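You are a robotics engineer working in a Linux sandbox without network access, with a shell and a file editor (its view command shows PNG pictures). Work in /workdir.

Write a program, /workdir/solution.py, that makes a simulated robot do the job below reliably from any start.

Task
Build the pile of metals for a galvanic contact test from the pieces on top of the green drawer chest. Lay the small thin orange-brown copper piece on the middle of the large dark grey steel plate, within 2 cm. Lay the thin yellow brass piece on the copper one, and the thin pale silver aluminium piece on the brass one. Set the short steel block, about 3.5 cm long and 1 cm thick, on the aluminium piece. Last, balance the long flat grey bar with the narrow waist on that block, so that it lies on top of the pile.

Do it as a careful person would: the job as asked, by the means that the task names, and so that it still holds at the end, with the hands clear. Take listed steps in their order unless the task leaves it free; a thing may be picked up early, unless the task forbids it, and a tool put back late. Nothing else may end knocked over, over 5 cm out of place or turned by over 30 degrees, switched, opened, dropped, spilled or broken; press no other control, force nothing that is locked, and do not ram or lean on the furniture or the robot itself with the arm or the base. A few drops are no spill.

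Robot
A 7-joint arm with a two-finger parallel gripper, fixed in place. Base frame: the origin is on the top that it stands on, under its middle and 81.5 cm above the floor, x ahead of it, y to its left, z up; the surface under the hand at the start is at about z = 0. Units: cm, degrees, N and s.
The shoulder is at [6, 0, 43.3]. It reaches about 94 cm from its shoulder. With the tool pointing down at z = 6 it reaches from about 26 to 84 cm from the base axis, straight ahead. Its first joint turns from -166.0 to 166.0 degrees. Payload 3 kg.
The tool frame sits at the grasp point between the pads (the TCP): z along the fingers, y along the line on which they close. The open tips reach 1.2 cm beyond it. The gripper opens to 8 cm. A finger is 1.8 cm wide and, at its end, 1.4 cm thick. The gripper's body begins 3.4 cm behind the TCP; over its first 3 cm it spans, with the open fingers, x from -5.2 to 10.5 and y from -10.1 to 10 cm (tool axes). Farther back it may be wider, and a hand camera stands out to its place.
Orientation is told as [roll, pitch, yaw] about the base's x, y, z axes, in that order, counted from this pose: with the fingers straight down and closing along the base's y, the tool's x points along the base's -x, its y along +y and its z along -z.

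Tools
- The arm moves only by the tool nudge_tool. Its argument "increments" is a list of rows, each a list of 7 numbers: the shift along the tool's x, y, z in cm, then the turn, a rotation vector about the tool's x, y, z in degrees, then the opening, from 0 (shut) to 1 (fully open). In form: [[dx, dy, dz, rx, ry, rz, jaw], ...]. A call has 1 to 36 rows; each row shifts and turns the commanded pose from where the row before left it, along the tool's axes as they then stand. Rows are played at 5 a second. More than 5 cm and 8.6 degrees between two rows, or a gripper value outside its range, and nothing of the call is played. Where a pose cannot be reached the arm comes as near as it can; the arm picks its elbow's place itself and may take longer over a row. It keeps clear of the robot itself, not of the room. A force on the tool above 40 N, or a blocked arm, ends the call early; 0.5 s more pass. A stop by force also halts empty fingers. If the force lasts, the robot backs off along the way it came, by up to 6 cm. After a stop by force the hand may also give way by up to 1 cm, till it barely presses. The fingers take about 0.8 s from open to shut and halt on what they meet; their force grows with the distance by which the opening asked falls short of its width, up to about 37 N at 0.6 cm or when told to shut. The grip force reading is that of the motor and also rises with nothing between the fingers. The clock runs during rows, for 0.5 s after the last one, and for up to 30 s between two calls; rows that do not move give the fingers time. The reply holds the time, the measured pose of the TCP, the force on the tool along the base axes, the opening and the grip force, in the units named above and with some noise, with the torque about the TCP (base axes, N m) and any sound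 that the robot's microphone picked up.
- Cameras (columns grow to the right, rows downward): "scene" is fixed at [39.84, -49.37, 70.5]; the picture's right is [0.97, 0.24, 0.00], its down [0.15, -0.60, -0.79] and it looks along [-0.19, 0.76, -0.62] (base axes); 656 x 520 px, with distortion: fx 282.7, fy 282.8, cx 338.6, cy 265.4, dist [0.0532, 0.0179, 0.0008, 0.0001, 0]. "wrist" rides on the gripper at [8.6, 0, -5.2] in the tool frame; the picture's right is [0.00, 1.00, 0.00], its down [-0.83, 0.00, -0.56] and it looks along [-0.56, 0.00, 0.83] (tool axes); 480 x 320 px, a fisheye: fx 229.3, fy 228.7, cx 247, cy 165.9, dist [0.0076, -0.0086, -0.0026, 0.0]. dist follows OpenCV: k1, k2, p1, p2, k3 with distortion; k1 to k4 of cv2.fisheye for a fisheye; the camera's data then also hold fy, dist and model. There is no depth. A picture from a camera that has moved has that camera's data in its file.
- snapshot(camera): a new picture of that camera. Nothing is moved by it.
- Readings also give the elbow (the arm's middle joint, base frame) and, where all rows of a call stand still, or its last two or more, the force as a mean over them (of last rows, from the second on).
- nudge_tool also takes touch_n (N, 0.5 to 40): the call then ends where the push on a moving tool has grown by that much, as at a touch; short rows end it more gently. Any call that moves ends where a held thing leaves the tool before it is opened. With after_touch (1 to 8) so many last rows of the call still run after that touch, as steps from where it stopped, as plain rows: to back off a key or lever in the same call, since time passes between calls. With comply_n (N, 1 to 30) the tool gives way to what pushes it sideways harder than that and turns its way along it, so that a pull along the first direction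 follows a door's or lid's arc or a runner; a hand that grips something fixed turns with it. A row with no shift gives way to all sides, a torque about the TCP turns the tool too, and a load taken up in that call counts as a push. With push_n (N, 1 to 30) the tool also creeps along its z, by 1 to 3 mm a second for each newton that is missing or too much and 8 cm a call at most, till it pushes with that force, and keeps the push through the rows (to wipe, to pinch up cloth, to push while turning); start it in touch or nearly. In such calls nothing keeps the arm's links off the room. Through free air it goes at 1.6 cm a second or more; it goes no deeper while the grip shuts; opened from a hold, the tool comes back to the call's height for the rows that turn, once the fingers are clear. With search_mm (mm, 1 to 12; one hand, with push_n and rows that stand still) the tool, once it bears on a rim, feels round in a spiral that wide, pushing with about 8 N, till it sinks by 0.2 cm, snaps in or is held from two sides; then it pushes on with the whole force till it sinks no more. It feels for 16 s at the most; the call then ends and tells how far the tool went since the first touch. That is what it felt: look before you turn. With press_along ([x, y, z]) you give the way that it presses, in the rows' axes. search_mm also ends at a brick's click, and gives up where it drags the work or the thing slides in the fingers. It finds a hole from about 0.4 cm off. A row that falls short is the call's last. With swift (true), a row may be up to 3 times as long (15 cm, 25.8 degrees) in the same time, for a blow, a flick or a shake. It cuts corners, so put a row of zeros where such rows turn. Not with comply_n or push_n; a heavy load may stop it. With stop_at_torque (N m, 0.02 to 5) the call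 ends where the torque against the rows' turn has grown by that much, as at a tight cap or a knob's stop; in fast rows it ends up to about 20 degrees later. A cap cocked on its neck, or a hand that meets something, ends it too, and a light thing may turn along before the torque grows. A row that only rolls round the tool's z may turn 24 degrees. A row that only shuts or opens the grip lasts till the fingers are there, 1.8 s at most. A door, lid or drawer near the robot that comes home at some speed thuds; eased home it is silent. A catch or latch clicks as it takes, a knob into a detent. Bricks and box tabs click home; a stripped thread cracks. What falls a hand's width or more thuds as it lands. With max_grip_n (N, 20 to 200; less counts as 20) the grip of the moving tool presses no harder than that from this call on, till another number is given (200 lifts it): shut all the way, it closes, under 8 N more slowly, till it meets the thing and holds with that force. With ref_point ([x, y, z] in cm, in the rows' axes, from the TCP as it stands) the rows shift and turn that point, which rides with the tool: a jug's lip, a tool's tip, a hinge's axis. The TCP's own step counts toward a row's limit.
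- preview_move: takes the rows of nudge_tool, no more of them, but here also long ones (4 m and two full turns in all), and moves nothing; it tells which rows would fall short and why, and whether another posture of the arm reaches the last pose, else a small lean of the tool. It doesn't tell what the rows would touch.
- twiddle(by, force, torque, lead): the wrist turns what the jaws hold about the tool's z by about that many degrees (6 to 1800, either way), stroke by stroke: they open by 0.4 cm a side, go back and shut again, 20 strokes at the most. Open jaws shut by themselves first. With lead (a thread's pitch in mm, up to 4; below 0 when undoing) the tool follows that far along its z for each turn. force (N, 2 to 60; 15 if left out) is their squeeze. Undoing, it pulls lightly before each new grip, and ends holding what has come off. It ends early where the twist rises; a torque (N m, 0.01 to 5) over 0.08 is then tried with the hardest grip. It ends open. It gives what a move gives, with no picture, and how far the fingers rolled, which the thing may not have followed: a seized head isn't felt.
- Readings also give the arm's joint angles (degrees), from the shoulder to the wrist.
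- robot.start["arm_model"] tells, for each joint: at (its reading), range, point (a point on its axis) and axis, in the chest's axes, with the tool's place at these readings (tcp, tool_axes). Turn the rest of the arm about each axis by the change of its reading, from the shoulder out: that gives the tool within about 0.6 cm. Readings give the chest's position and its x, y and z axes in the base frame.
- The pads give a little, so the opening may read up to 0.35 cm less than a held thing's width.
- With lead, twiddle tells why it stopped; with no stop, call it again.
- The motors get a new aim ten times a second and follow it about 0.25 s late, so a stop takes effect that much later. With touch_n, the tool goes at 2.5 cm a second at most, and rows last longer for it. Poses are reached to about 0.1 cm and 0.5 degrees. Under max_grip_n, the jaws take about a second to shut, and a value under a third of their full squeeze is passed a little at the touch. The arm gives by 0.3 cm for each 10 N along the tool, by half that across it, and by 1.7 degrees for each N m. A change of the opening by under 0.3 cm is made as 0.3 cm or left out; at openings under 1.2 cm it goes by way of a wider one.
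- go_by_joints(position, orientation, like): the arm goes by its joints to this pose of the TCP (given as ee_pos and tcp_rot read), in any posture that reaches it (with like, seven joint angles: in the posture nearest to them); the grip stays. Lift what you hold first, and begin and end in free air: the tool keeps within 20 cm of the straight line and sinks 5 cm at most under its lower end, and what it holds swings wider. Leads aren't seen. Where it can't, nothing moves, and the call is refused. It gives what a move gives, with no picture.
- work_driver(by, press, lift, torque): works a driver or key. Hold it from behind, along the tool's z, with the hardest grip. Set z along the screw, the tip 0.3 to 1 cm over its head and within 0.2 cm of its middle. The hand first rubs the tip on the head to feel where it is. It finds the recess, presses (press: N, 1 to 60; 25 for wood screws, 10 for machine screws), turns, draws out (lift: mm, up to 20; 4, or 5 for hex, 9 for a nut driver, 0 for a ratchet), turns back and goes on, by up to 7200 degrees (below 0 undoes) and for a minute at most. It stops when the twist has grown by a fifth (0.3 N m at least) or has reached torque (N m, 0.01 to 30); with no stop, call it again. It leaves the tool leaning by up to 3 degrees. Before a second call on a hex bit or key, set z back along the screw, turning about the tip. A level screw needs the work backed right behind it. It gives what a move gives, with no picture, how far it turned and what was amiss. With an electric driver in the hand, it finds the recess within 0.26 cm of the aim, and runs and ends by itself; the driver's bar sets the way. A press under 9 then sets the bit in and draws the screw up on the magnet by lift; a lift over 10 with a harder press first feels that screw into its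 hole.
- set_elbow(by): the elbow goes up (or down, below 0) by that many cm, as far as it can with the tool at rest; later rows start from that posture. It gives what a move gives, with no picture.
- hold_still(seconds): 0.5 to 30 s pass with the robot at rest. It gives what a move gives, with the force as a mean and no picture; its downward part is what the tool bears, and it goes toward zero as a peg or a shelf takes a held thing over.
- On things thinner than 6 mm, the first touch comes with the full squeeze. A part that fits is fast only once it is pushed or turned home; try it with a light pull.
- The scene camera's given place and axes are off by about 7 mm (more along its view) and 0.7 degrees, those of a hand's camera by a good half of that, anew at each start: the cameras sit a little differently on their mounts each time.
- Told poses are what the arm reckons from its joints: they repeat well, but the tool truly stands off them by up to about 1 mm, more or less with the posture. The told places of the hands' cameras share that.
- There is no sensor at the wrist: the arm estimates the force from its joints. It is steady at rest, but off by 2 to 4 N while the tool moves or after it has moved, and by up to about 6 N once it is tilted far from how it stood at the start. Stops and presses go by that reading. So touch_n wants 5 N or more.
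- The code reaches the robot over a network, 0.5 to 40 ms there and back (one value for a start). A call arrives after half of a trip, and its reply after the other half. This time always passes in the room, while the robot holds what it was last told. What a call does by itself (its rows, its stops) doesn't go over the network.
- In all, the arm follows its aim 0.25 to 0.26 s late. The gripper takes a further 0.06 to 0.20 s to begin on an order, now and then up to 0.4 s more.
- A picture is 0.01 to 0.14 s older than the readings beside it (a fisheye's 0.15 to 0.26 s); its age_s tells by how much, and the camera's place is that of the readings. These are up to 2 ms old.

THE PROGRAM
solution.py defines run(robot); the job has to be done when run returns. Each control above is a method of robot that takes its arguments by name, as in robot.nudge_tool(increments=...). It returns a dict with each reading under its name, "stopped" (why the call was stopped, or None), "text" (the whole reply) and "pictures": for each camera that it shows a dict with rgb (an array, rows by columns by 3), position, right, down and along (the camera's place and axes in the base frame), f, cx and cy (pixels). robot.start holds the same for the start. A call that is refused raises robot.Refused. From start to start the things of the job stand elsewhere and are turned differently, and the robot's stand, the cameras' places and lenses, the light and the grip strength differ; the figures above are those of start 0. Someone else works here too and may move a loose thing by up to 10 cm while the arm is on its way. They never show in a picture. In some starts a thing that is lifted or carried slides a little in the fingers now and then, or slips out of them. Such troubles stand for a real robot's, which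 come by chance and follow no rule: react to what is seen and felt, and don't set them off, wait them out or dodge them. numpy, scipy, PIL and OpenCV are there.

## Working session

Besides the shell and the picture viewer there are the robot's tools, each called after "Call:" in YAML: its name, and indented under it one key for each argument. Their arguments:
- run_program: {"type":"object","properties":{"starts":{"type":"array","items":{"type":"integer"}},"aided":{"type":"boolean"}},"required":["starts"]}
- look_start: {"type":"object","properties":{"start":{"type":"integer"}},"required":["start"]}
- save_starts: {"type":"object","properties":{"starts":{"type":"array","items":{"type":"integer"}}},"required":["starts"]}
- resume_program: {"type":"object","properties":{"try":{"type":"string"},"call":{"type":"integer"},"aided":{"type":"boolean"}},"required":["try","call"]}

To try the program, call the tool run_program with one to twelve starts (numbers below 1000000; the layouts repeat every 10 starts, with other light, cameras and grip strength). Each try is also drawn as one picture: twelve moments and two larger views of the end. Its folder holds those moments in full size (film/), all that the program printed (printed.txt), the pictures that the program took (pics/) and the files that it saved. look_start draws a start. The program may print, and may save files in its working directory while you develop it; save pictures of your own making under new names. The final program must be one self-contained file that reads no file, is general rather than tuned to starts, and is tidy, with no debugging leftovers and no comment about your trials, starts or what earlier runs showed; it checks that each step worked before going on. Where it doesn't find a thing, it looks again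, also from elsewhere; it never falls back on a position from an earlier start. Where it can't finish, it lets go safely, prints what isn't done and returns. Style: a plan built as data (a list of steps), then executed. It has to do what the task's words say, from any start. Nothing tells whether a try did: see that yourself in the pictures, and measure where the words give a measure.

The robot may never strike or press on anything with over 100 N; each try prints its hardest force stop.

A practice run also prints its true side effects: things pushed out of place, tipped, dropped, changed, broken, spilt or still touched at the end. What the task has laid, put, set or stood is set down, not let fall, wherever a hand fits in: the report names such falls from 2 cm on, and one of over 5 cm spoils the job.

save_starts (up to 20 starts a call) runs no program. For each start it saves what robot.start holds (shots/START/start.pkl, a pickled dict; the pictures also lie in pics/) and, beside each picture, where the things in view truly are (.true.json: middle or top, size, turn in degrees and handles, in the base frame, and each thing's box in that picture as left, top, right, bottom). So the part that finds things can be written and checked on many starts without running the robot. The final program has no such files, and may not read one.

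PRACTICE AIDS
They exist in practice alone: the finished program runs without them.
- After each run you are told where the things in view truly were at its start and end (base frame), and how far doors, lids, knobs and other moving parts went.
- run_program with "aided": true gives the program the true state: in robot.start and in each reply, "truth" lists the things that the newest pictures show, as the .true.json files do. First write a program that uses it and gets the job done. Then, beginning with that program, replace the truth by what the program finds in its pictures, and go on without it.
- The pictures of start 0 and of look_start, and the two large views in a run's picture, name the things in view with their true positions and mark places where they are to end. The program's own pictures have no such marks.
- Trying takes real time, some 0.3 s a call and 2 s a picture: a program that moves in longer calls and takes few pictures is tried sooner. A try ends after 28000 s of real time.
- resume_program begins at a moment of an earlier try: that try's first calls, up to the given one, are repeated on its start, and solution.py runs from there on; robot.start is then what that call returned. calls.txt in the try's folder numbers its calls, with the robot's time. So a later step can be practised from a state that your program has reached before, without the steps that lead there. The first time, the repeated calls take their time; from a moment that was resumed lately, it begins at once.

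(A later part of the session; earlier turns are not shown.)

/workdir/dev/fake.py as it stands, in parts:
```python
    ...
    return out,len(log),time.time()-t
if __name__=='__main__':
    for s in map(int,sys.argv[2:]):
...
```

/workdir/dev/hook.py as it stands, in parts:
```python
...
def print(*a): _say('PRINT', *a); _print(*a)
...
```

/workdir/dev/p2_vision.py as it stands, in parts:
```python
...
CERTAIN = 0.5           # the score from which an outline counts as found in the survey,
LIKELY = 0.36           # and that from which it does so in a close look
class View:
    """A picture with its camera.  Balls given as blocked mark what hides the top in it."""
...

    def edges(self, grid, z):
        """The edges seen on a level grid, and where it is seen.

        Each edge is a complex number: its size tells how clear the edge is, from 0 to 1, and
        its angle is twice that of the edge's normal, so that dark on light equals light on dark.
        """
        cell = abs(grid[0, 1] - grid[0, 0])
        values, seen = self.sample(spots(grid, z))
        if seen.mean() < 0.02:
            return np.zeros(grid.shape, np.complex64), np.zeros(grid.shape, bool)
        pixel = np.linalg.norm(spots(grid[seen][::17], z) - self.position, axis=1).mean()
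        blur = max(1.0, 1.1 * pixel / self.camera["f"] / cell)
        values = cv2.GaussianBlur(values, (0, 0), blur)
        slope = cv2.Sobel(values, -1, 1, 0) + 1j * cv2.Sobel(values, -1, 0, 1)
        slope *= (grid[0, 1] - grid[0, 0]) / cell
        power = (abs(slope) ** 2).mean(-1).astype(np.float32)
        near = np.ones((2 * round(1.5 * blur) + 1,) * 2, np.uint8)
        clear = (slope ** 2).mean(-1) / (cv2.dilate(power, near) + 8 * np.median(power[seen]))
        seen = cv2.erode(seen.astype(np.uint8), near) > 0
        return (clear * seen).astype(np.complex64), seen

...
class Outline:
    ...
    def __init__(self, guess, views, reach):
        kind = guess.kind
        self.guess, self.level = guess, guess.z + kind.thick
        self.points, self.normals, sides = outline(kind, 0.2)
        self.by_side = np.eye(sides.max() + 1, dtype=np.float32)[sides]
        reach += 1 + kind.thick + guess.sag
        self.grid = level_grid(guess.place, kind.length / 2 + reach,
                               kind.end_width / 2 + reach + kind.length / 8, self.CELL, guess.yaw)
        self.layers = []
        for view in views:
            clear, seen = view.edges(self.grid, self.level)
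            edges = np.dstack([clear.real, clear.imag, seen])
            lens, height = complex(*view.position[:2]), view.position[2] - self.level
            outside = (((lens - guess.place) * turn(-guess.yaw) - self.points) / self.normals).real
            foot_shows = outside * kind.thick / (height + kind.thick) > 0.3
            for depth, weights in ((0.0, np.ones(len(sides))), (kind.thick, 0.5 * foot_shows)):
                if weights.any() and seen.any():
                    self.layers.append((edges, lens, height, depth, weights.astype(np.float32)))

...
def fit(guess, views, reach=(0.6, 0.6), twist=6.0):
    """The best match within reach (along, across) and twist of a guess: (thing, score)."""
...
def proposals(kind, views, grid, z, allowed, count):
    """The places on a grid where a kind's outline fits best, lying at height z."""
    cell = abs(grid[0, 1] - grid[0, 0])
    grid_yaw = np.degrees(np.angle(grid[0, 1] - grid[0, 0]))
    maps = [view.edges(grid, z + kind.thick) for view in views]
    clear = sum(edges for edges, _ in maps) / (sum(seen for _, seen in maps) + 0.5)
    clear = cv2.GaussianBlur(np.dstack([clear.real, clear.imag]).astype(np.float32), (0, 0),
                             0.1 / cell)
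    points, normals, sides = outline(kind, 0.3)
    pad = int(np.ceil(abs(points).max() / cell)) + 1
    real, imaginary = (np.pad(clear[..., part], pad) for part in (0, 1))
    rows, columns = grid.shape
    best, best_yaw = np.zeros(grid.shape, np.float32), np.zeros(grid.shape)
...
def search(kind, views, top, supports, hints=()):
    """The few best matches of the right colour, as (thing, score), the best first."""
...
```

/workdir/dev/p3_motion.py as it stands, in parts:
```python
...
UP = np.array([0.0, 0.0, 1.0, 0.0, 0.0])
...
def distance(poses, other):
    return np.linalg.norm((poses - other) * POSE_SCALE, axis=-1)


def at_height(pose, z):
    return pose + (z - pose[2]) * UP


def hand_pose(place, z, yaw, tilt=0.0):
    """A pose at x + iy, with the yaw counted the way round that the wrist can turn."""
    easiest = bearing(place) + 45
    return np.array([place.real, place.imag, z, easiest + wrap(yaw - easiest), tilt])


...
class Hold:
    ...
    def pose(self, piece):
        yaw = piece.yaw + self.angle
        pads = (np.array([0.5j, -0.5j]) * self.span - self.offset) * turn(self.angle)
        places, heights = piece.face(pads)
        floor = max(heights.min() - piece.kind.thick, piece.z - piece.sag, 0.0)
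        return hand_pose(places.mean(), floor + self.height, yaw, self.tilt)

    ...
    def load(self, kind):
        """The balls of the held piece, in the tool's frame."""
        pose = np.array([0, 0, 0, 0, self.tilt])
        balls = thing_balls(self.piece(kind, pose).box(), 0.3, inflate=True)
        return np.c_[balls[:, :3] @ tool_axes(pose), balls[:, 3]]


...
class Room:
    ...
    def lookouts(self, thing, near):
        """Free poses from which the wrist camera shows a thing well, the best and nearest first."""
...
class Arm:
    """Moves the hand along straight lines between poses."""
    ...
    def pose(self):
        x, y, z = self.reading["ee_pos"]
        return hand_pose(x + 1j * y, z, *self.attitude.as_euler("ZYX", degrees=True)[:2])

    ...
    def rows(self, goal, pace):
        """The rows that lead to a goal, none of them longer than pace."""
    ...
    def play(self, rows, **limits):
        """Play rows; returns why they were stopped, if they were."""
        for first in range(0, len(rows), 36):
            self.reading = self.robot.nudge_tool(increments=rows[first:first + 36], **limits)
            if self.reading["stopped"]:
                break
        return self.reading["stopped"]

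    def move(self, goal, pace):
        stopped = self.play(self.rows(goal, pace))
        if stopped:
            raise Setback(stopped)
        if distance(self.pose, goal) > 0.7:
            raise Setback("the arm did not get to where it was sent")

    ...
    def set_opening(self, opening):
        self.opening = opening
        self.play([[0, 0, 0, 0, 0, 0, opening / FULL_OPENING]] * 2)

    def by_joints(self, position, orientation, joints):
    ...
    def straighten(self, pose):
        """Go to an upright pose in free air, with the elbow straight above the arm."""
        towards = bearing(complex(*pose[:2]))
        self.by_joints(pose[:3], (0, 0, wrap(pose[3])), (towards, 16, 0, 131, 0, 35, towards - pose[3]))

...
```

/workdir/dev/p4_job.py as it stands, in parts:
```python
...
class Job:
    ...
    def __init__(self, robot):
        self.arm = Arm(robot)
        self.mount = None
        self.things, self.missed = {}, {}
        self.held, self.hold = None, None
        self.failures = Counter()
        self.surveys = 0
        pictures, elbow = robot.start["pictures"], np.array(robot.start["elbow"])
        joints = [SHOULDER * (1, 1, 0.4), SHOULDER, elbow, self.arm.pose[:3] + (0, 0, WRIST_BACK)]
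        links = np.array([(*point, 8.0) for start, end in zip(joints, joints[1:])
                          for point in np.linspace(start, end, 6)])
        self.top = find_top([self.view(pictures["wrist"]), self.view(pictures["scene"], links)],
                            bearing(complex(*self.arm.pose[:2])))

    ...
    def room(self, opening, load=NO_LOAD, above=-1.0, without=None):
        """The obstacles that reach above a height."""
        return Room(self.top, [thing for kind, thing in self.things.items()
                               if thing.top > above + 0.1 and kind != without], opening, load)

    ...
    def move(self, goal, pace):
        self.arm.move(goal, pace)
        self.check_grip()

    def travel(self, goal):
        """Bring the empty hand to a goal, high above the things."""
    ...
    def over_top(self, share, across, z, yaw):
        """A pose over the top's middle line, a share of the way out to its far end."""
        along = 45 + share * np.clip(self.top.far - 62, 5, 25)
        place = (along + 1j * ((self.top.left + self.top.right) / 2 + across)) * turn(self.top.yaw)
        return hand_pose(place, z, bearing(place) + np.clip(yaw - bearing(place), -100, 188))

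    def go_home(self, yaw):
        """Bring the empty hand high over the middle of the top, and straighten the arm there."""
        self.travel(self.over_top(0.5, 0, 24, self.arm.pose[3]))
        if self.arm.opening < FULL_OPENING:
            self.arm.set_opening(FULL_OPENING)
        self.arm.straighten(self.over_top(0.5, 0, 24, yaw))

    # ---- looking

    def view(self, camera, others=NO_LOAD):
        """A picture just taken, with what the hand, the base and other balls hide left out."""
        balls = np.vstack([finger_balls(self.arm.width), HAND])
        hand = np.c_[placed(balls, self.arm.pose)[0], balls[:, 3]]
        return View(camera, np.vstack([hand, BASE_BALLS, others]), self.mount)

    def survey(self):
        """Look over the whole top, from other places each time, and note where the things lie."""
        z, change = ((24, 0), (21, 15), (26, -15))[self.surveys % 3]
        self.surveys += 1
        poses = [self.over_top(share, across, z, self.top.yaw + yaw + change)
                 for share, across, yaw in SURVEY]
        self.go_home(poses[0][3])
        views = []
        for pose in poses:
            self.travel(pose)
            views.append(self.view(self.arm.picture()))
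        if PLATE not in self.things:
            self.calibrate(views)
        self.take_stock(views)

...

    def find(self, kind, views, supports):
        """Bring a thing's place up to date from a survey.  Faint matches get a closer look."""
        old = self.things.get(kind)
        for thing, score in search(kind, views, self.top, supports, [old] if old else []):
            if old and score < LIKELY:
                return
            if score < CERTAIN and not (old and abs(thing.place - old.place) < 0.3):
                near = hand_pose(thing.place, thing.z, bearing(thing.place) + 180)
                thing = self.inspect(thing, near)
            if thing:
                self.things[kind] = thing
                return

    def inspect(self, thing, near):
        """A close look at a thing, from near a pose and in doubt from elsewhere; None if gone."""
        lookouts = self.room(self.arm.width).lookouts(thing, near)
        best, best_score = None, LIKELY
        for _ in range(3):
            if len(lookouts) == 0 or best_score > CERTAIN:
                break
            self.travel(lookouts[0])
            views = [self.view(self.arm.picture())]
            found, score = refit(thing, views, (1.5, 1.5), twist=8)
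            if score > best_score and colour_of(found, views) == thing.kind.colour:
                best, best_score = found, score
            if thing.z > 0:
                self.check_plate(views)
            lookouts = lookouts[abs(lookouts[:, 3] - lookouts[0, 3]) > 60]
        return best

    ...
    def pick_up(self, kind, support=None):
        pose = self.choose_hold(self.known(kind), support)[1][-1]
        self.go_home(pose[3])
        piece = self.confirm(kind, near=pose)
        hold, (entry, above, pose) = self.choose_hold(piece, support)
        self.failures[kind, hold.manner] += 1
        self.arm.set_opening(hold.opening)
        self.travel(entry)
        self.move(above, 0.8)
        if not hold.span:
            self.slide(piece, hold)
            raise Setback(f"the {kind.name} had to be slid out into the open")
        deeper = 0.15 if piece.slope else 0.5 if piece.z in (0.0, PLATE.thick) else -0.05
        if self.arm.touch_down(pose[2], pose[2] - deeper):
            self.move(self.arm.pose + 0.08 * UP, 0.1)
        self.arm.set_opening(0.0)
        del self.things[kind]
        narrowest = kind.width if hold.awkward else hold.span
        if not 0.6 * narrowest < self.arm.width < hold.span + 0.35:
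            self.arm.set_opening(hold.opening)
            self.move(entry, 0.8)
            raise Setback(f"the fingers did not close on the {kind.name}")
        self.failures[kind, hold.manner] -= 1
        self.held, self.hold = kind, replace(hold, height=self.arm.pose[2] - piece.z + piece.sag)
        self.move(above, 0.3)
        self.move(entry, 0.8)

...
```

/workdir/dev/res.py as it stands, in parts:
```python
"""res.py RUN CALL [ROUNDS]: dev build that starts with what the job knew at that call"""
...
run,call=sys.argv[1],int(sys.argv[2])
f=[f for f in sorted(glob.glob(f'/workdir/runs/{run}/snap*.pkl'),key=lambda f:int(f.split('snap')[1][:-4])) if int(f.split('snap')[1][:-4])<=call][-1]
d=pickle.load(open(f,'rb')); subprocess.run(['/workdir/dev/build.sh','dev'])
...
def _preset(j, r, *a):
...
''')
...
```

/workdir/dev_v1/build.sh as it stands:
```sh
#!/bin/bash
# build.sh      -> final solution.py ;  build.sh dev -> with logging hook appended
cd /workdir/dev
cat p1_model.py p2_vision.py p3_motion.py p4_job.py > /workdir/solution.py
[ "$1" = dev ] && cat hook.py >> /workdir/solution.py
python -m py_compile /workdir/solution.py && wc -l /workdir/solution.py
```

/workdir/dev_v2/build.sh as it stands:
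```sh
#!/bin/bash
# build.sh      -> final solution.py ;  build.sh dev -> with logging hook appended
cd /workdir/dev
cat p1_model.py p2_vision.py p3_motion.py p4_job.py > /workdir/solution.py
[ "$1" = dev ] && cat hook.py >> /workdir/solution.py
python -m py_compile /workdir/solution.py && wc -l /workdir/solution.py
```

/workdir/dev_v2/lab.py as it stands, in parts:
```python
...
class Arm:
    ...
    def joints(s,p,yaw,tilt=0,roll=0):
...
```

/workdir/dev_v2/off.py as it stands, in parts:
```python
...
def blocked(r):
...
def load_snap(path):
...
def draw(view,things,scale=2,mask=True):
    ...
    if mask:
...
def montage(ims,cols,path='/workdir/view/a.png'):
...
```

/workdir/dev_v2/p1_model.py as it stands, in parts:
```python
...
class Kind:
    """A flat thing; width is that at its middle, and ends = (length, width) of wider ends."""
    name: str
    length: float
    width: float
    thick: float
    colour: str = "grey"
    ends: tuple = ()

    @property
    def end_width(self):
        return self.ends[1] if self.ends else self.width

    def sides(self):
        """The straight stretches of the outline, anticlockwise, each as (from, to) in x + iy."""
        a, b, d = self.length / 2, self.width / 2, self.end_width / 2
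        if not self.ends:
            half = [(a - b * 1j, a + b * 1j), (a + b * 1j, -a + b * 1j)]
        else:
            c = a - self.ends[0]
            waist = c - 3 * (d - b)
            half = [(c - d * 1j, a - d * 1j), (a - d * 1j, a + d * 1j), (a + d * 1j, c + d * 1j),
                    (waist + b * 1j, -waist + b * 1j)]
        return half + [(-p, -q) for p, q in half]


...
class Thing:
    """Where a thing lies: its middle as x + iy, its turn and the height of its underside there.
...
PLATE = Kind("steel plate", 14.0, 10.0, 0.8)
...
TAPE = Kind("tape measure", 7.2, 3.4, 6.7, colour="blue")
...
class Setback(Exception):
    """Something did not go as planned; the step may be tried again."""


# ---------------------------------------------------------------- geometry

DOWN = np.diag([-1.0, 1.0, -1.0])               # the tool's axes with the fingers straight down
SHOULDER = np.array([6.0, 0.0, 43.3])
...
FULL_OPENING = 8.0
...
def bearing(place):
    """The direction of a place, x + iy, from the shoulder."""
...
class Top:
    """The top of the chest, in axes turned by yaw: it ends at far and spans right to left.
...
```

```bash
cd /workdir/dev; cat p1_model.py p2_vision.py p3_motion.py p4_job.py > /workdir/solution.py; cat >> /workdir/solution.py <<'EOF'

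def run(robot):
    arm = Arm(robot); arm.opening = 4.5
    start = arm.pose
    for pace in (0.1, 0.05, 0.03) * 5:
        arm.play(arm.rows(at_height(arm.pose, 1.05), pace), touch_n=6)
        r = arm.reading
        print(pace, r['ee_pos'][2], (r['stopped'] or '')[11:60], end=' | ')
        arm.move(start + 2.6 * UP, 0.8); arm.move(start, 0.8)
EOF
```

```text
(no output)
```

Call:
resume_program:
  try: "029_start306"
  call: 68
  aided: true

```text
start 306: the program ran to its end; ended at 171 s after 45 calls; force stops 1, the hardest at 40 N; side effects: none; picture: runs/031_start306/film.png
truly, at the start (base frame, cm): copper coupon middle [74.2, -8.8, 0.2], turned -90.0 degrees; mould base plate middle [50.7, -11.0, 0.4], turned -1.0 degrees; brass coupon middle [25.7, 2.4, 0.2], turned -34.0 degrees; aluminium coupon middle [27.6, 8.4, 0.2], turned 9.0 degrees; gauge block middle [35.4, 1.8, 0.5], turned 17.0 degrees; tensile bar middle [73.1, 13.6, 0.2], turned 57.0 degrees; specimen archive drawer A2 middle [60.6, -4.9, -11.1], slid to 0.0 (shut 0.0, open 33.5)
truly, at the end (base frame, cm): copper coupon middle [50.7, -11.1, 1.0], turned 179.0 degrees; mould base plate middle [50.7, -11.0, 0.4], turned -1.0 degrees; brass coupon middle [25.7, 2.4, 0.2], turned -34.0 degrees; aluminium coupon middle [27.6, 8.4, 0.2], turned 9.0 degrees; gauge block middle [35.4, 1.8, 0.5], turned 17.0 degrees; tensile bar middle [73.1, 13.6, 0.2], turned 57.0 degrees; steel coupon middle [26.8, -10.8, -12.5], turned 71.0 degrees; specimen archive drawer A1 middle [11.4, -4.8, -11.1], slid to 0.0 (shut 0.0, open 33.5); steel coupon middle [18.6, -11.0, -12.5], turned 34.0 degrees; steel coupon middle [10.8, -10.5, -12.5], turned -44.0 degrees; specimen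 archive drawer A3 middle [11.4, -4.8, -22.5], slid to 0.0 (shut 0.0, open 33.5); specimen archive drawer A2 middle [60.6, -4.9, -11.1], slid to 0.0 (shut 0.0, open 33.5); specimen archive drawer A5 middle [11.4, -4.8, -33.9], slid to 0.0 (shut 0.0, open 33.5); specimen archive drawer A4 middle [60.6, -4.9, -22.5], slid to 0.0 (shut 0.0, open 33.5)
truly, parts that move: specimen archive drawer A2 slides from 0 (shut) to 335 (open) mm: 0 at the start, 0 to 0 on the way, 0 at the end; specimen archive drawer A4 slides from 0 (shut) to 335 (open) mm: 0 at the start, 0 to 0 on the way, 0 at the end; specimen archive drawer A6 slides from 0 (shut) to 335 (open) mm: 0 at the start, 0 to 0 on the way, 0 at the end; specimen archive drawer A1 slides from 0 (shut) to 335 (open) mm: 0 at the start, 0 to 0 on the way, 0 at the end; specimen archive drawer A3 slides from 0 (shut) to 335 (open) mm: 0 at the start, 0 to 0 on the way, 0 at the end; specimen archive drawer A5 slides from 0 (shut) to 335 (open) mm: 0 at the start, 0 to 0 on the way, 0 at the end
0.1 1.46 row 7: the force on the tool changed by as much a | 0.05 1.44 row 11: the force on the tool changed by as much  | 0.03 1.44 row 16: the force on the tool changed by as much  | 0.1 1.44 row 7: the force on the tool changed by as much a | 0.05 1.45 row 11: the force on the tool changed by as much  | 0.03 1.44 row 15: the force on the tool changed by as much  | 0.1 1.45 row 7: the force on the tool changed by as much a | 0.05 1.45 row 10: the force on the tool changed by as much  | 0.03 1.46 row 15: the force on the tool changed by as much  | 0.1 1.44 row 7: the force on the tool changed by as much a | 0.05 1.43 row 11: the force on the tool changed by as much  | 0.03 1.45 row 15: the force on the tool changed by as much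  | 0.1 1.44 row 7: the force on the tool changed by as much a | 0.05 1.43 row 12: the force on the tool passed its limit at | 0.03 1.44 row 13: the force on the tool changed by as much  |
```

```bash
cd /workdir/dev; python - <<'EOF'
s=open('p1_model.py').read()
s=s.replace('''the step may be tried again."""
''','''the step may be tried again."""


class FellShort(Setback):
    """The arm could not follow its way to the end."""
''')
open('p1_model.py','w').write(s)
s=open('p3_motion.py').read()
s=s.replace('raise Setback("the arm did not get','raise FellShort("the arm did not get')
open('p3_motion.py','w').write(s)
s=open('p4_job.py').read()
old=s[s.index("    def go_home(self, yaw):"):s.index("    # ---- looking")]
new='''    def go_home(self, yaw):
        """Bring the empty hand high over the middle of the top, and straighten the arm there.

        An arm that has wound itself up goes the rest of the way by its joints.
        """
        home = self.over_top(0.5, 0, 24, self.arm.pose[3])
        try:
            self.travel(home)
        except FellShort:
            if self.arm.pose[2] < TAPE.thick:
                raise
            self.arm.straighten(home)
        self.arm.straighten(self.over_top(0.5, 0, 24, yaw))

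    def approach(self, goal, opening):
        """Bring the empty hand down to a goal; a long way begins with a straightened arm."""
        if distance(at_height(self.arm.pose, goal[2]), goal) > 14:
            self.go_home(goal[3])
        self.arm.set_opening(opening)
        self.travel(goal)

'''
s=s.replace(old,new)
s=s.replace('''        self.go_home(poses[0][3])
''','''        self.go_home(poses[0][3])
        self.arm.set_opening(FULL_OPENING)
''')
s=s.replace('''            self.travel(lookouts[0])
''','''            self.approach(lookouts[0], self.arm.opening)
''')
s=s.replace('''        self.go_home(pose[3])
        piece = self.confirm''','''        self.go_home(pose[3])
        self.arm.set_opening(FULL_OPENING)
        piece = self.confirm''')
s=s.replace('''        self.arm.set_opening(hold.opening)
        self.travel(entry)
''','''        self.approach(entry, hold.opening)
''')
open('p4_job.py','w').write(s)
s=open('p3_motion.py').read()
s=s.replace('''        self.opening = opening
        self.play([[0, 0, 0, 0, 0, 0, opening / FULL_OPENING]] * 2)
''','''        if opening != self.opening:
            self.opening = opening
            self.play([[0, 0, 0, 0, 0, 0, opening / FULL_OPENING]] * 2)
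''')
open('p3_motion.py','w').write(s)
EOF
python fake.py 0 0 4 5; grep -E "SEARCH steel p|FIT steel p|NEAR steel p|CALIB|TOP|PRINT" ../runs/029_start314/log.txt | head -24 | sed -E 's/np\.(float64|complex128)//g; s/([0-9]\.[0-9]{2})[0-9]+/\1/g'| cut -c1-170
```

```text
== start 0
(120, 9.006631851196289)
== start 4
(100, 7.999894618988037)
== start 5
(116, 9.032720565795898)
TOP Top(yaw=(0.03), far=(83.25), right=(-16.25), left=(25.75), wall=inf)
CALIB [ 0.34 -0.12  0.01 -0.11 -0.14 -0.18] Top(yaw=(-0.21), far=(84.25), right=(-17.68), left=(25.81), wall=(30.51))
   SEARCH steel p(43.68 20.84 y33.3 z0.00) 0.32 | steel p(8.90 -1.81 y176.8 z0.00) 0.16 | steel p(8.87 -2.80 y-2.7 z0.00) 0.16 1.5s
   FIT steel p(43.65 20.83 y33.3 z0.00) score 0.35 grey moved 0.03 
   NEAR steel p(43.65 20.83 y33.3 z0.00) score 0.35 grey moved 0.03 
   FIT steel p(43.68 20.82 y33.6 z0.00) score 0.28 grey moved 0.02 
   NEAR steel p(43.68 20.82 y33.6 z0.00) score 0.28 grey moved 0.02 
   FIT steel p(43.70 20.85 y33.1 z0.00) score 0.36 grey moved 0.02 
   NEAR steel p(43.70 20.85 y33.1 z0.00) score 0.35 grey moved 0.02 
   FIT steel p(43.91 -14.38 y-0.2 z0.00) score 0.18 grey moved 0.76 
   NEAR steel p(43.84 -13.88 y1.7 z0.00) score 0.08 grey moved 0.36 
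   FIT steel p(43.55 -14.83 y-0.0 z0.00) score 0.18 grey moved 1.09 
   NEAR steel p(43.63 -13.97 y2.5 z0.00) score 0.10 grey moved 0.26 
   FIT steel p(43.34 -13.95 y-1.0 z0.00) score 0.20 grey moved 0.28 
   NEAR steel p(43.34 -13.95 y-1.0 z0.00) score 0.20 grey moved 0.28 
PRINT Looking again: the steel plate is not to be seen.
CALIB [ 0.38 -0.05  0.01  0.01 -0.21 -0.18] Top(yaw=(-0.21), far=(84.75), right=(-17.68), left=(25.81), wall=(30.36))
   SEARCH steel p(43.68 20.81 y33.3 z0.00) 0.34 | steel p(40.96 21.44 y123.1 z0.00) 0.17 | steel p(44.19 23.56 y123.8 z0.00) 0.16 1.4s
   FIT steel p(43.63 20.81 y33.3 z0.00) score 0.40 grey moved 0.06 
   NEAR steel p(43.63 20.81 y33.3 z0.00) score 0.40 grey moved 0.06 
   FIT steel p(43.66 20.85 y33.6 z0.00) score 0.31 grey moved 0.05 
   NEAR steel p(43.66 20.85 y33.6 z0.00) score 0.30 grey moved 0.05 
   FIT steel p(43.70 20.87 y33.3 z0.00) score 0.36 grey moved 0.07 
   NEAR steel p(43.70 20.87 y33.3 z0.00) score 0.35 grey moved 0.07 
```

```bash
cd /workdir/dev; for f in ../runs/0{15,20,29}_*/log.txt; do echo -n "${f:8:12} "; python - $f <<'EOF'
import re,sys
L=[l for l in open(sys.argv[1])]
out=[]
for k in ('steel p','flat ba','steel b','alumini','brass p','copper '):
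    l=[l for l in L if 'SEARCH '+k in l][0]; s=re.findall(r'\) ([\d.]+)',l); out.append('%s %s'%(k[:2] if k!='steel b' else 'bl','/'.join(s[:2]).ljust(9)))
print(*out)
EOF
done; cat > u1.py <<'EOF'
from off import *
fs=sorted(glob.glob('/workdir/runs/029_start314/snap*.pkl'))
t=Thing(PLATE,43.65+20.85j,33.3); ims=[]
for f in fs[:11]:
    d=load_snap(f); v=View(d['cam'],blocked(d['last']),np.array([ 0.34,-0.12,0.01,-0.11,-0.14,-0.18])); s=fit(t,[v])[1]; print(f[-7:-4],round(s,2),end=' | ')
    if f in (fs[0],fs[3],fs[8],fs[9]): ims.append(draw(v,[],1.5,False))
montage(ims,2)
EOF
python u1.py
```

```text
015_start105 st 0.55/0.30 fl 0.62/0.39 bl 0.42/0.18 al 0.86/0.24 br 0.79/0.24 co 0.76/0.20
015_start108 st 0.50/0.31 fl 0.54/0.32 bl 0.59/0.20 al 0.75/0.27 br 0.87/0.24 co 0.76     
015_start109 st 0.62/0.32 fl 0.69/0.41 bl 0.57/0.20 al 0.75/0.26 br 0.79      co 0.72/0.35
020_start200 st 0.31/0.19 fl 0.69/0.40 bl 0.66/0.22 al 0.82/0.24 br 0.85/0.24 co 0.79     
020_start201 st 0.49/0.32 fl 0.82/0.45 bl 0.51/0.19 al 0.84/0.27 br 0.88      co 0.78     
020_start203 st 0.46/0.28 fl 0.62/0.36 bl 0.70/0.31 al 0.77/0.25 br 0.78/0.23 co 0.79/0.34
020_start204 st 0.36/0.19 fl 0.74/0.47 bl 0.63/0.24 al 0.77/0.27 br 0.72      co 0.62     
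020_start205 st 0.49/0.27 fl 0.55/0.36 bl 0.28/0.16 al 0.83/0.24 br 0.77      co 0.72     
020_start206 st 0.72/0.37 fl 0.67/0.40 bl 0.73/0.31 al 0.78/0.25 br 0.65      co 0.76     
020_start207 st 0.50/0.31 fl 0.65/0.40 bl 0.69/0.19 al 0.82/0.27 br 0.70/0.19 co 0.77/0.22
020_start208 st 0.43/0.27 fl 0.50/0.31 bl 0.60/0.19 al 0.72/0.26 br 0.85      co 0.75     
020_start209 st 0.59/0.31 fl 0.66/0.42 bl 0.55/0.22 al 0.71/0.26 br 0.77      co 0.67/0.29
029_start300 st 0.42/0.23 fl 0.74/0.45 bl 0.67/0.23 al 0.78/0.29 br 0.83      co 0.82/0.22
029_start301 st 0.39/0.25 fl 0.79/0.45 bl 0.43/0.18 al 0.81/0.26 br 0.84/0.23 co 0.77     
029_start303 st 0.45/0.29 fl 0.58/0.35 bl 0.66/0.20 al 0.74/0.26 br 0.75/0.21 co 0.78/0.36
029_start304 st 0.33/0.19 fl 0.74/0.47 bl 0.61/0.20 al 0.75/0.27 br 0.71/0.22 co 0.58     
029_start305 st 0.53/0.28 fl 0.51/0.32 bl 0.34/0.20 al 0.83/0.24 br 0.78/0.25 co 0.69     
029_start306 st 0.75/0.40 fl 0.66/0.36 bl 0.69/0.24 al 0.82/0.25 br 0.69      co 0.75/0.23
029_start307 st 0.51/0.26 fl 0.68/0.41 bl 0.71/0.20 al 0.84/0.29 br 0.72/0.21 co 0.74     
029_start308 st 0.46/0.25 fl 0.50/0.29 bl 0.53/0.23 al 0.61/0.25 br 0.81/0.23 co 0.76     
029_start309 st 0.64/0.33 fl 0.68/0.38 bl 0.60/0.22 al 0.76/0.24 br 0.80      co 0.72/0.32
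029_start313 st 0.62/0.31 fl 0.60/0.35 bl 0.67/0.26 al 0.80/0.29 br 0.81      co 0.82/0.36
029_start314 st 0.32/0.16 fl 0.76/0.46 bl 0.62/0.20 al 0.70/0.23 br 0.69      co 0.49/0.19
029_start316 st 0.77/0.40 fl 0.72/0.42 bl 0.73/0.22 al 0.80/0.25 br 0.68      co 0.78/0.22
005 0.47 | 008 0.31 | 011 0.08 | 014 0.24 | 017 0.36 | 020 0.23 | 023 0.34 | 026 0.26 | 032 0.34 | 037 0.28 | 047 0.37 | 
```

View /workdir/view/a.png

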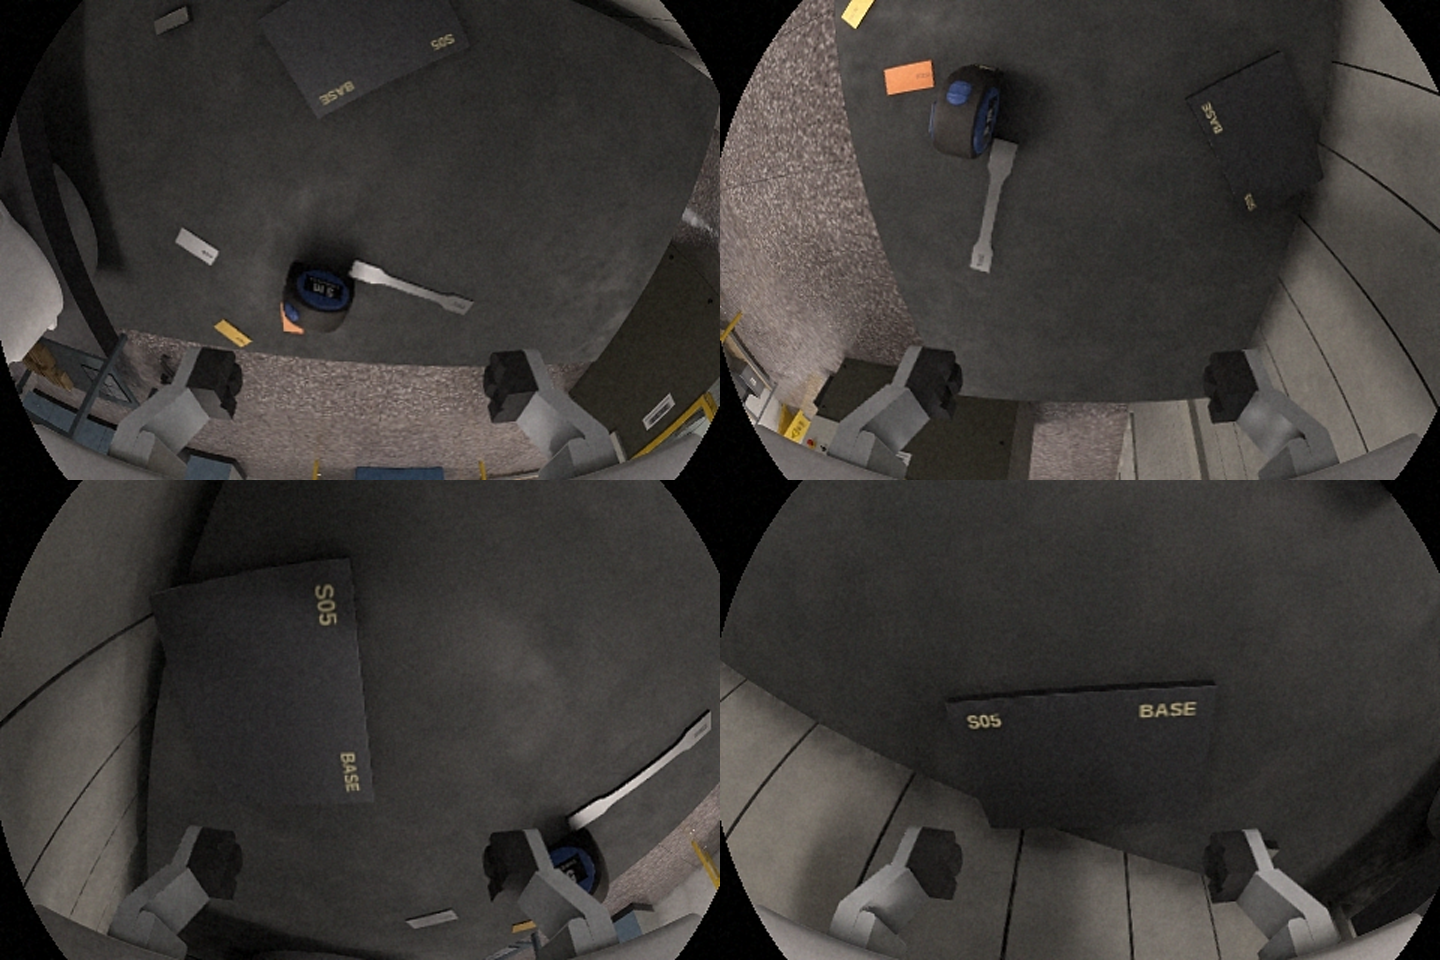

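```bash
cd /workdir/dev; python - <<'EOF'
s=open('p2_vision.py').read()
s=s.replace("    def edges(self, grid, z):\n        \"\"\"The edges seen on a level grid, and where it is seen.","    def edges(self, grid, z, softness):\n        \"\"\"The edges seen on a level grid, blurred by softness at least, and where it is seen.")
s=s.replace('''blur = max(1.0, 1.1 * pixel / self.camera["f"] / cell)''','''blur = max(cell, softness, 1.1 * pixel / self.camera["f"]) / cell''')
s=s.replace("view.edges(self.grid, self.level)","view.edges(self.grid, self.level, kind.softness)").replace("view.edges(grid, z + kind.thick)","view.edges(grid, z + kind.thick, kind.softness)")
open('p2_vision.py','w').write(s)
s=open('p1_model.py').read()
s=s.replace("    ends: tuple = ()\n","    ends: tuple = ()\n    softness: float = 0.0       # faint edges stand out from the grain once blurred by this\n")
open('p1_model.py','w').write(s)
EOF
cat > u5.py <<'EOF'
from off import *
import re
def survey_views(run):
    fs=sorted(glob.glob(f'/workdir/runs/{run}/snap*.pkl'),key=lambda f:int(f.split('snap')[1][:-4])); later=next(d for d in (pickle.load(open(f,'rb')) for f in fs[8:]) if d['mount'] is not None)
    return [View(d['cam'],blocked(d['last']),later['mount']) for d in (pickle.load(open(f,'rb')) for f in fs[:8])],Top(**later['top'])
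if __name__=='__main__':
  for run,true in (('029_start314',43.6+20.9j),('029_start304',43.6+20.9j),('020_start200',8.6+35.6j),('029_start301',52.5+16.8j),('029_start308',23.5+39j),('029_start316',50.7-11j),('029_start303',29.6+9.7j)):
    views,top=survey_views(run); print(run,end=' ')
    for soft in (0,.2,.3,.4):
        m=search(replace(PLATE,softness=soft),views,top,[]); far=[s for t,s in m if abs(t.place-true)>1]
        print('| %.2f %.2f e%.2f'%(m[0][1],far[0] if far else 0,abs(m[0][0].place-true)),end=' ')
    print()
EOF
python u5.py
```

```text
029_start314 | 0.32 0.16 e0.10 | 0.32 0.16 e0.10 | 0.29 0.19 e0.08 | 0.25 0.21 e0.24 
029_start304 | 0.33 0.19 e0.11 | 0.32 0.19 e0.11 | 0.30 0.20 e0.11 | 0.25 0.22 e0.14 
020_start200 | 0.31 0.19 e0.11 | 0.31 0.20 e0.11 | 0.27 0.22 e0.11 | 0.23 0.23 e0.18 
029_start301 | 0.39 0.25 e0.10 | 0.39 0.25 e0.08 | 0.34 0.19 e0.03 | 0.28 0.22 e0.06 
029_start308 | 0.46 0.25 e0.11 | 0.46 0.26 e0.11 | 0.39 0.22 e0.14 | 0.32 0.25 e0.16 
029_start316 | 0.77 0.33 e0.12 | 0.77 0.34 e0.13 | 0.70 0.33 e0.14 | 0.59 0.34 e0.17 
029_start303 | 0.45 0.23 e0.13 | 0.45 0.23 e0.13 | 0.41 0.21 e0.12 | 0.38 0.26 e0.13 
```

```bash
cd /workdir/dev; python - <<'EOF'
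s=open('p2_vision.py').read()
s=s.replace("    def edges(self, grid, z, softness):\n        \"\"\"The edges seen on a level grid, blurred by softness at least, and where it is seen.","    def edges(self, grid, z):\n        \"\"\"The edges seen on a level grid, and where it is seen.")
s=s.replace('''blur = max(cell, softness, 1.1 * pixel / self.camera["f"]) / cell''','''blur = max(1.0, 1.1 * pixel / self.camera["f"] / cell)''')
s=s.replace(", kind.softness)",")")
open('p2_vision.py','w').write(s)
s=open('p1_model.py').read()
s=s.replace("    softness: float = 0.0       # faint edges stand out from the grain once blurred by this\n","")
open('p1_model.py','w').write(s)
EOF
for k in "steel b.*z0.00" "steel b.*z1.70" "alumini.*z1.40" "flat ba.*z2.70" "flat ba.*z0.00" "brass p.*z1.10" "steel p"; do echo "$k"; grep -h "NEAR $k" ../runs/0{20,29}_*/log.txt | sed -E 's/.*score ([0-9.]+).*/\1/' | sort -n | xargs; done; echo final; grep -h "SEARCH flat ba([^)]*z2.70" ../runs/0{20,29}_*/log.txt | sed -E 's/[^)]*\) ([0-9.]+).*/\1/' | sort -n | xargs; for r in 020_start205 029_start305; do grep -E "(NEAR|FIT|SEARCH) steel b" ../runs/$r/log.txt | cut -c1-100; done
```

```text
steel b.*z0.00
0.32 0.35 0.36 0.42 0.46 0.46 0.49 0.50 0.51 0.51 0.55 0.56 0.56 0.58 0.59 0.60 0.60 0.62 0.66 0.72 0.73 0.73 0.74 0.74 0.75 0.75 0.78 0.78 0.78 0.79 0.80 0.81 0.82 0.82 0.83 0.83 0.84 0.86
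steel b.*z1.70
0.28 0.32 0.39 0.45 0.45 0.47 0.49 0.52 0.52 0.55 0.57 0.57 0.58 0.60 0.61 0.62 0.63 0.63 0.64 0.65 0.65 0.65 0.66 0.66 0.68 0.69 0.71 0.73
alumini.*z1.40
0.62 0.65 0.65 0.70 0.72 0.74 0.78 0.79 0.80 0.80 0.81 0.81 0.82 0.82 0.85 0.85 0.85 0.85 0.85 0.86 0.86 0.86 0.87 0.87 0.88 0.88 0.89 0.91 0.91
flat ba.*z2.70
0.36 0.39 0.45 0.48 0.51 0.59 0.60 0.61 0.63 0.67 0.67 0.67 0.68 0.68 0.69 0.71 0.71 0.72 0.73 0.73 0.74 0.76 0.83
flat ba.*z0.00
0.74 0.76 0.76 0.77 0.78 0.81 0.82 0.82 0.83 0.84 0.84 0.84 0.84 0.84 0.85 0.87 0.87 0.87 0.87 0.87 0.87 0.89 0.90
brass p.*z1.10
0.62 0.63 0.64 0.64 0.64 0.65 0.65 0.65 0.66 0.66 0.66 0.67 0.68 0.69 0.69 0.72 0.74 0.76 0.76 0.78 0.79 0.79 0.79 0.80 0.81 0.82 0.83 0.83 0.84 0.85 0.85 0.85 0.85 0.86 0.86 0.86 0.87 0.88 0.88 0.89 0.89 0.89
steel p
0.08 0.10 0.20 0.28 0.30 0.35 0.35 0.35 0.37 0.40 0.48 0.48 0.51 0.51 0.58 0.59 0.60 0.67 0.71 0.74 0.74 0.82
final
0.38 0.38 0.40 0.46 0.49 0.58 0.60 0.60 0.60 0.60 0.62 0.62 0.65 0.66 0.66 0.69 0.69 0.71 0.71
   SEARCH steel b(10.62 19.96 y47.9 z0.00) 0.28 | steel b(44.47 59.62 y165.4 z0.40) 0.16 | steel b(3
   NEAR steel b(10.60 19.80 y50.1 z0.00) score 0.46 grey moved 0.16 
   FIT steel b(10.60 19.80 y50.1 z0.00) score 0.49 grey moved 0.16 
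   NEAR steel b(10.61 19.90 y50.1 z0.00) score 0.42 grey moved 0.06 
   FIT steel b(10.61 19.90 y50.1 z0.00) score 0.45 grey moved 0.06 
   NEAR steel b(10.61 19.97 y46.5 z0.00) score 0.32 grey moved 0.02 
   FIT steel b(10.61 19.97 y46.5 z0.00) score 0.33 grey moved 0.02 
   NEAR steel b(10.76 19.84 y51.0 z0.00) score 0.35 grey moved 0.16 
   FIT steel b(10.76 19.84 y51.0 z0.00) score 0.36 grey moved 0.16 
   NEAR steel b(10.63 19.88 y49.6 z0.00) score 0.51 grey moved 0.08 
   FIT steel b(10.63 19.88 y49.6 z0.00) score 0.53 grey moved 0.08 
   SEARCH steel b(12.27 33.52 y45.2 z0.00) 0.71 | steel b(12.28 33.49 y33.2 z0.00) 0.41 | steel b(12
   NEAR steel b(12.25 33.60 y45.2 z0.00) score 0.74 grey moved 0.09 
   FIT steel b(12.25 33.60 y45.2 z0.00) score 0.75 grey moved 0.09 
   SEARCH steel b(19.56 37.58 y54.5 z0.00) 0.70 | steel b(32.76 44.52 y260.3 z0.80) 0.22 | steel b(3
   NEAR steel b(19.52 37.68 y55.8 z0.00) score 0.72 grey moved 0.11 
   FIT steel b(19.52 37.68 y55.8 z0.00) score 0.72 grey moved 0.11 
   FIT steel b(32.26 45.23 y90.5 z3.59) score 0.62 grey moved 0.06 
   NEAR steel b(32.24 45.27 y87.2 z1.70) score 0.63 grey moved 0.06 
   FIT steel b(32.24 45.27 y87.2 z1.70) score 0.64 grey moved 0.06 
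   SEARCH steel b(10.72 20.06 y50.8 z0.00) 0.34 | steel b(7.24 13.00 y90.5 z0.00) 0.20 | steel b(44.
   FIT steel b(10.87 20.24 y49.0 z0.00) score 0.52 grey moved 0.23 
   NEAR steel b(10.87 20.24 y49.0 z0.00) score 0.50 grey moved 0.23 
   FIT steel b(10.67 20.10 y47.7 z0.00) score 0.48 grey moved 0.24 
   NEAR steel b(10.67 20.10 y47.7 z0.00) score 0.46 grey moved 0.24 
   FIT steel b(10.79 19.98 y48.5 z0.00) score 0.79 grey moved 0.27 
   NEAR steel b(10.79 19.98 y48.5 z0.00) score 0.78 grey moved 0.27 
   SEARCH steel b(13.25 32.40 y44.2 z0.00) 0.72 | steel b(13.20 32.48 y31.7 z0.00) 0.40 | steel b(14
   FIT steel b(13.13 32.52 y44.6 z0.00) score 0.79 grey moved 0.17 
   NEAR steel b(13.13 32.52 y44.6 z0.00) score 0.78 grey moved 0.17 
   FIT steel b(32.15 45.51 y90.8 z3.57) score 0.51 grey moved 0.08 
   NEAR steel b(32.15 45.51 y90.8 z3.57) score 0.48 grey moved 0.08 
   FIT steel b(32.18 45.66 y90.4 z1.70) score 0.71 grey moved 0.07 
   NEAR steel b(32.18 45.66 y90.4 z1.70) score 0.71 grey moved 0.07 
```

```bash
cd /workdir/dev; python - <<'EOF'
s=open('p4_job.py').read()
old=s[s.index("    def find(self, kind, views, supports):"):s.index("        for _ in range(3):\n            if len(lookouts)")]
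new='''    def find(self, kind, views, supports):
        """Bring a thing's place up to date from a survey.  Faint matches get a closer look."""
        old = self.things.get(kind)
        for thing, score in search(kind, views, self.top, supports, [old] if old else []):
            if old and score < LIKELY:
                return
            if score < CERTAIN and not (old and abs(thing.place - old.place) < 0.3):
                near = hand_pose(thing.place, thing.z, bearing(thing.place) + 180)
                thing = self.inspect(thing, near)
            if thing:
                self.things[kind] = thing
                return
        self.vain_searches[kind] += 1

    def inspect(self, thing, near):
        """A close look at a thing, from near a pose and in doubt from elsewhere; None if gone.

        Where surveys have searched for it in vain, the light is poor and a fainter match will do.
        """
        lookouts = self.room(self.arm.width).lookouts(thing, near)
        best, best_score = None, LIKELY * 0.88 ** min(self.vain_searches[thing.kind], 3)
'''
s=s.replace(old,new).replace("        self.failures = Counter()\n","        self.failures, self.vain_searches = Counter(), Counter()\n")
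open('p4_job.py','w').write(s)
EOF
python res.py 029_start316 314 6
```

```text
1563 /workdir/solution.py
/workdir/runs/029_start316/snap311.pkl ['tape measure', 'steel plate', 'flat bar', 'steel block', 'aluminium piece', 'copper piece', 'brass piece']
```

Call:
resume_program:
  try: "029_start316"
  call: 295

```text
start 316: the program ran to its end; ended at 820 s after 402 calls; force stops 0; side effects: none; picture: runs/032_start316/film.png
truly, at the start (base frame, cm): copper coupon middle [74.2, -8.8, 0.2], turned -90.0 degrees; mould base plate middle [50.7, -11.0, 0.4], turned -1.0 degrees; brass coupon middle [25.7, 2.4, 0.2], turned -34.0 degrees; aluminium coupon middle [27.6, 8.4, 0.2], turned 9.0 degrees; gauge block middle [35.4, 1.8, 0.5], turned 17.0 degrees; tensile bar middle [73.1, 13.6, 0.2], turned 57.0 degrees; specimen archive drawer A2 middle [60.6, -4.9, -11.1], slid to 0.0 (shut 0.0, open 33.5); steel coupon middle [54.1, -10.7, -12.5], turned -63.0 degrees; steel coupon middle [60.0, -10.4, -12.5], turned 35.0 degrees; steel coupon middle [46.5, -10.9, -12.5], turned 80.0 degrees; tape measure middle [75.8, 23.6, 3.3], turned 59.0 degrees
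truly, at the end (base frame, cm): copper coupon middle [50.7, -11.1, 0.9], turned 180.0 degrees; mould base plate middle [50.7, -11.0, 0.4], turned -1.0 degrees; brass coupon middle [50.5, -11.2, 1.2], turned 0.0 degrees; aluminium coupon middle [50.6, -11.2, 1.5], turned 0.0 degrees; gauge block middle [50.5, -11.3, 2.2], turned 0.0 degrees; tensile bar middle [50.5, -11.3, 2.9], turned 0.0 degrees; tape measure middle [75.8, 23.6, 3.3], turned 59.0 degrees; specimen archive drawer A2 middle [60.6, -4.9, -11.1], slid to 0.0 (shut 0.0, open 33.5); steel coupon middle [54.1, -10.7, -12.5], turned -63.0 degrees; steel coupon middle [60.0, -10.4, -12.5], turned 35.0 degrees; steel coupon middle [46.5, -10.9, -12.5], turned 80.0 degrees
truly, parts that move: specimen archive drawer A2 slides from 0 (shut) to 335 (open) mm: 0 at the start, 0 to 0 on the way, 0 at the end; specimen archive drawer A1 slides from 0 (shut) to 335 (open) mm: 0 at the start, 0 to 0 on the way, 0 at the end; specimen archive drawer A3 slides from 0 (shut) to 335 (open) mm: 0 at the start, 0 to 0 on the way, 0 at the end; specimen archive drawer A4 slides from 0 (shut) to 335 (open) mm: 0 at the start, 0 to 0 on the way, 0 at the end; specimen archive drawer A5 slides from 0 (shut) to 335 (open) mm: 0 at the start, 0 to 0 on the way, 0 at the end; specimen archive drawer A6 slides from 0 (shut) to 335 (open) mm: 0 at the start, 0 to 0 on the way, 0 at the end
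Looking again: the brass piece needs a better grip.
The brass piece lies on the copper piece.
The aluminium piece lies on the brass piece.
Looking again: stopped in row 4: the held thing left the tool; the commanded pose is now the measured one.
The steel block lies on the aluminium piece.
The flat bar lies on the steel block.
```

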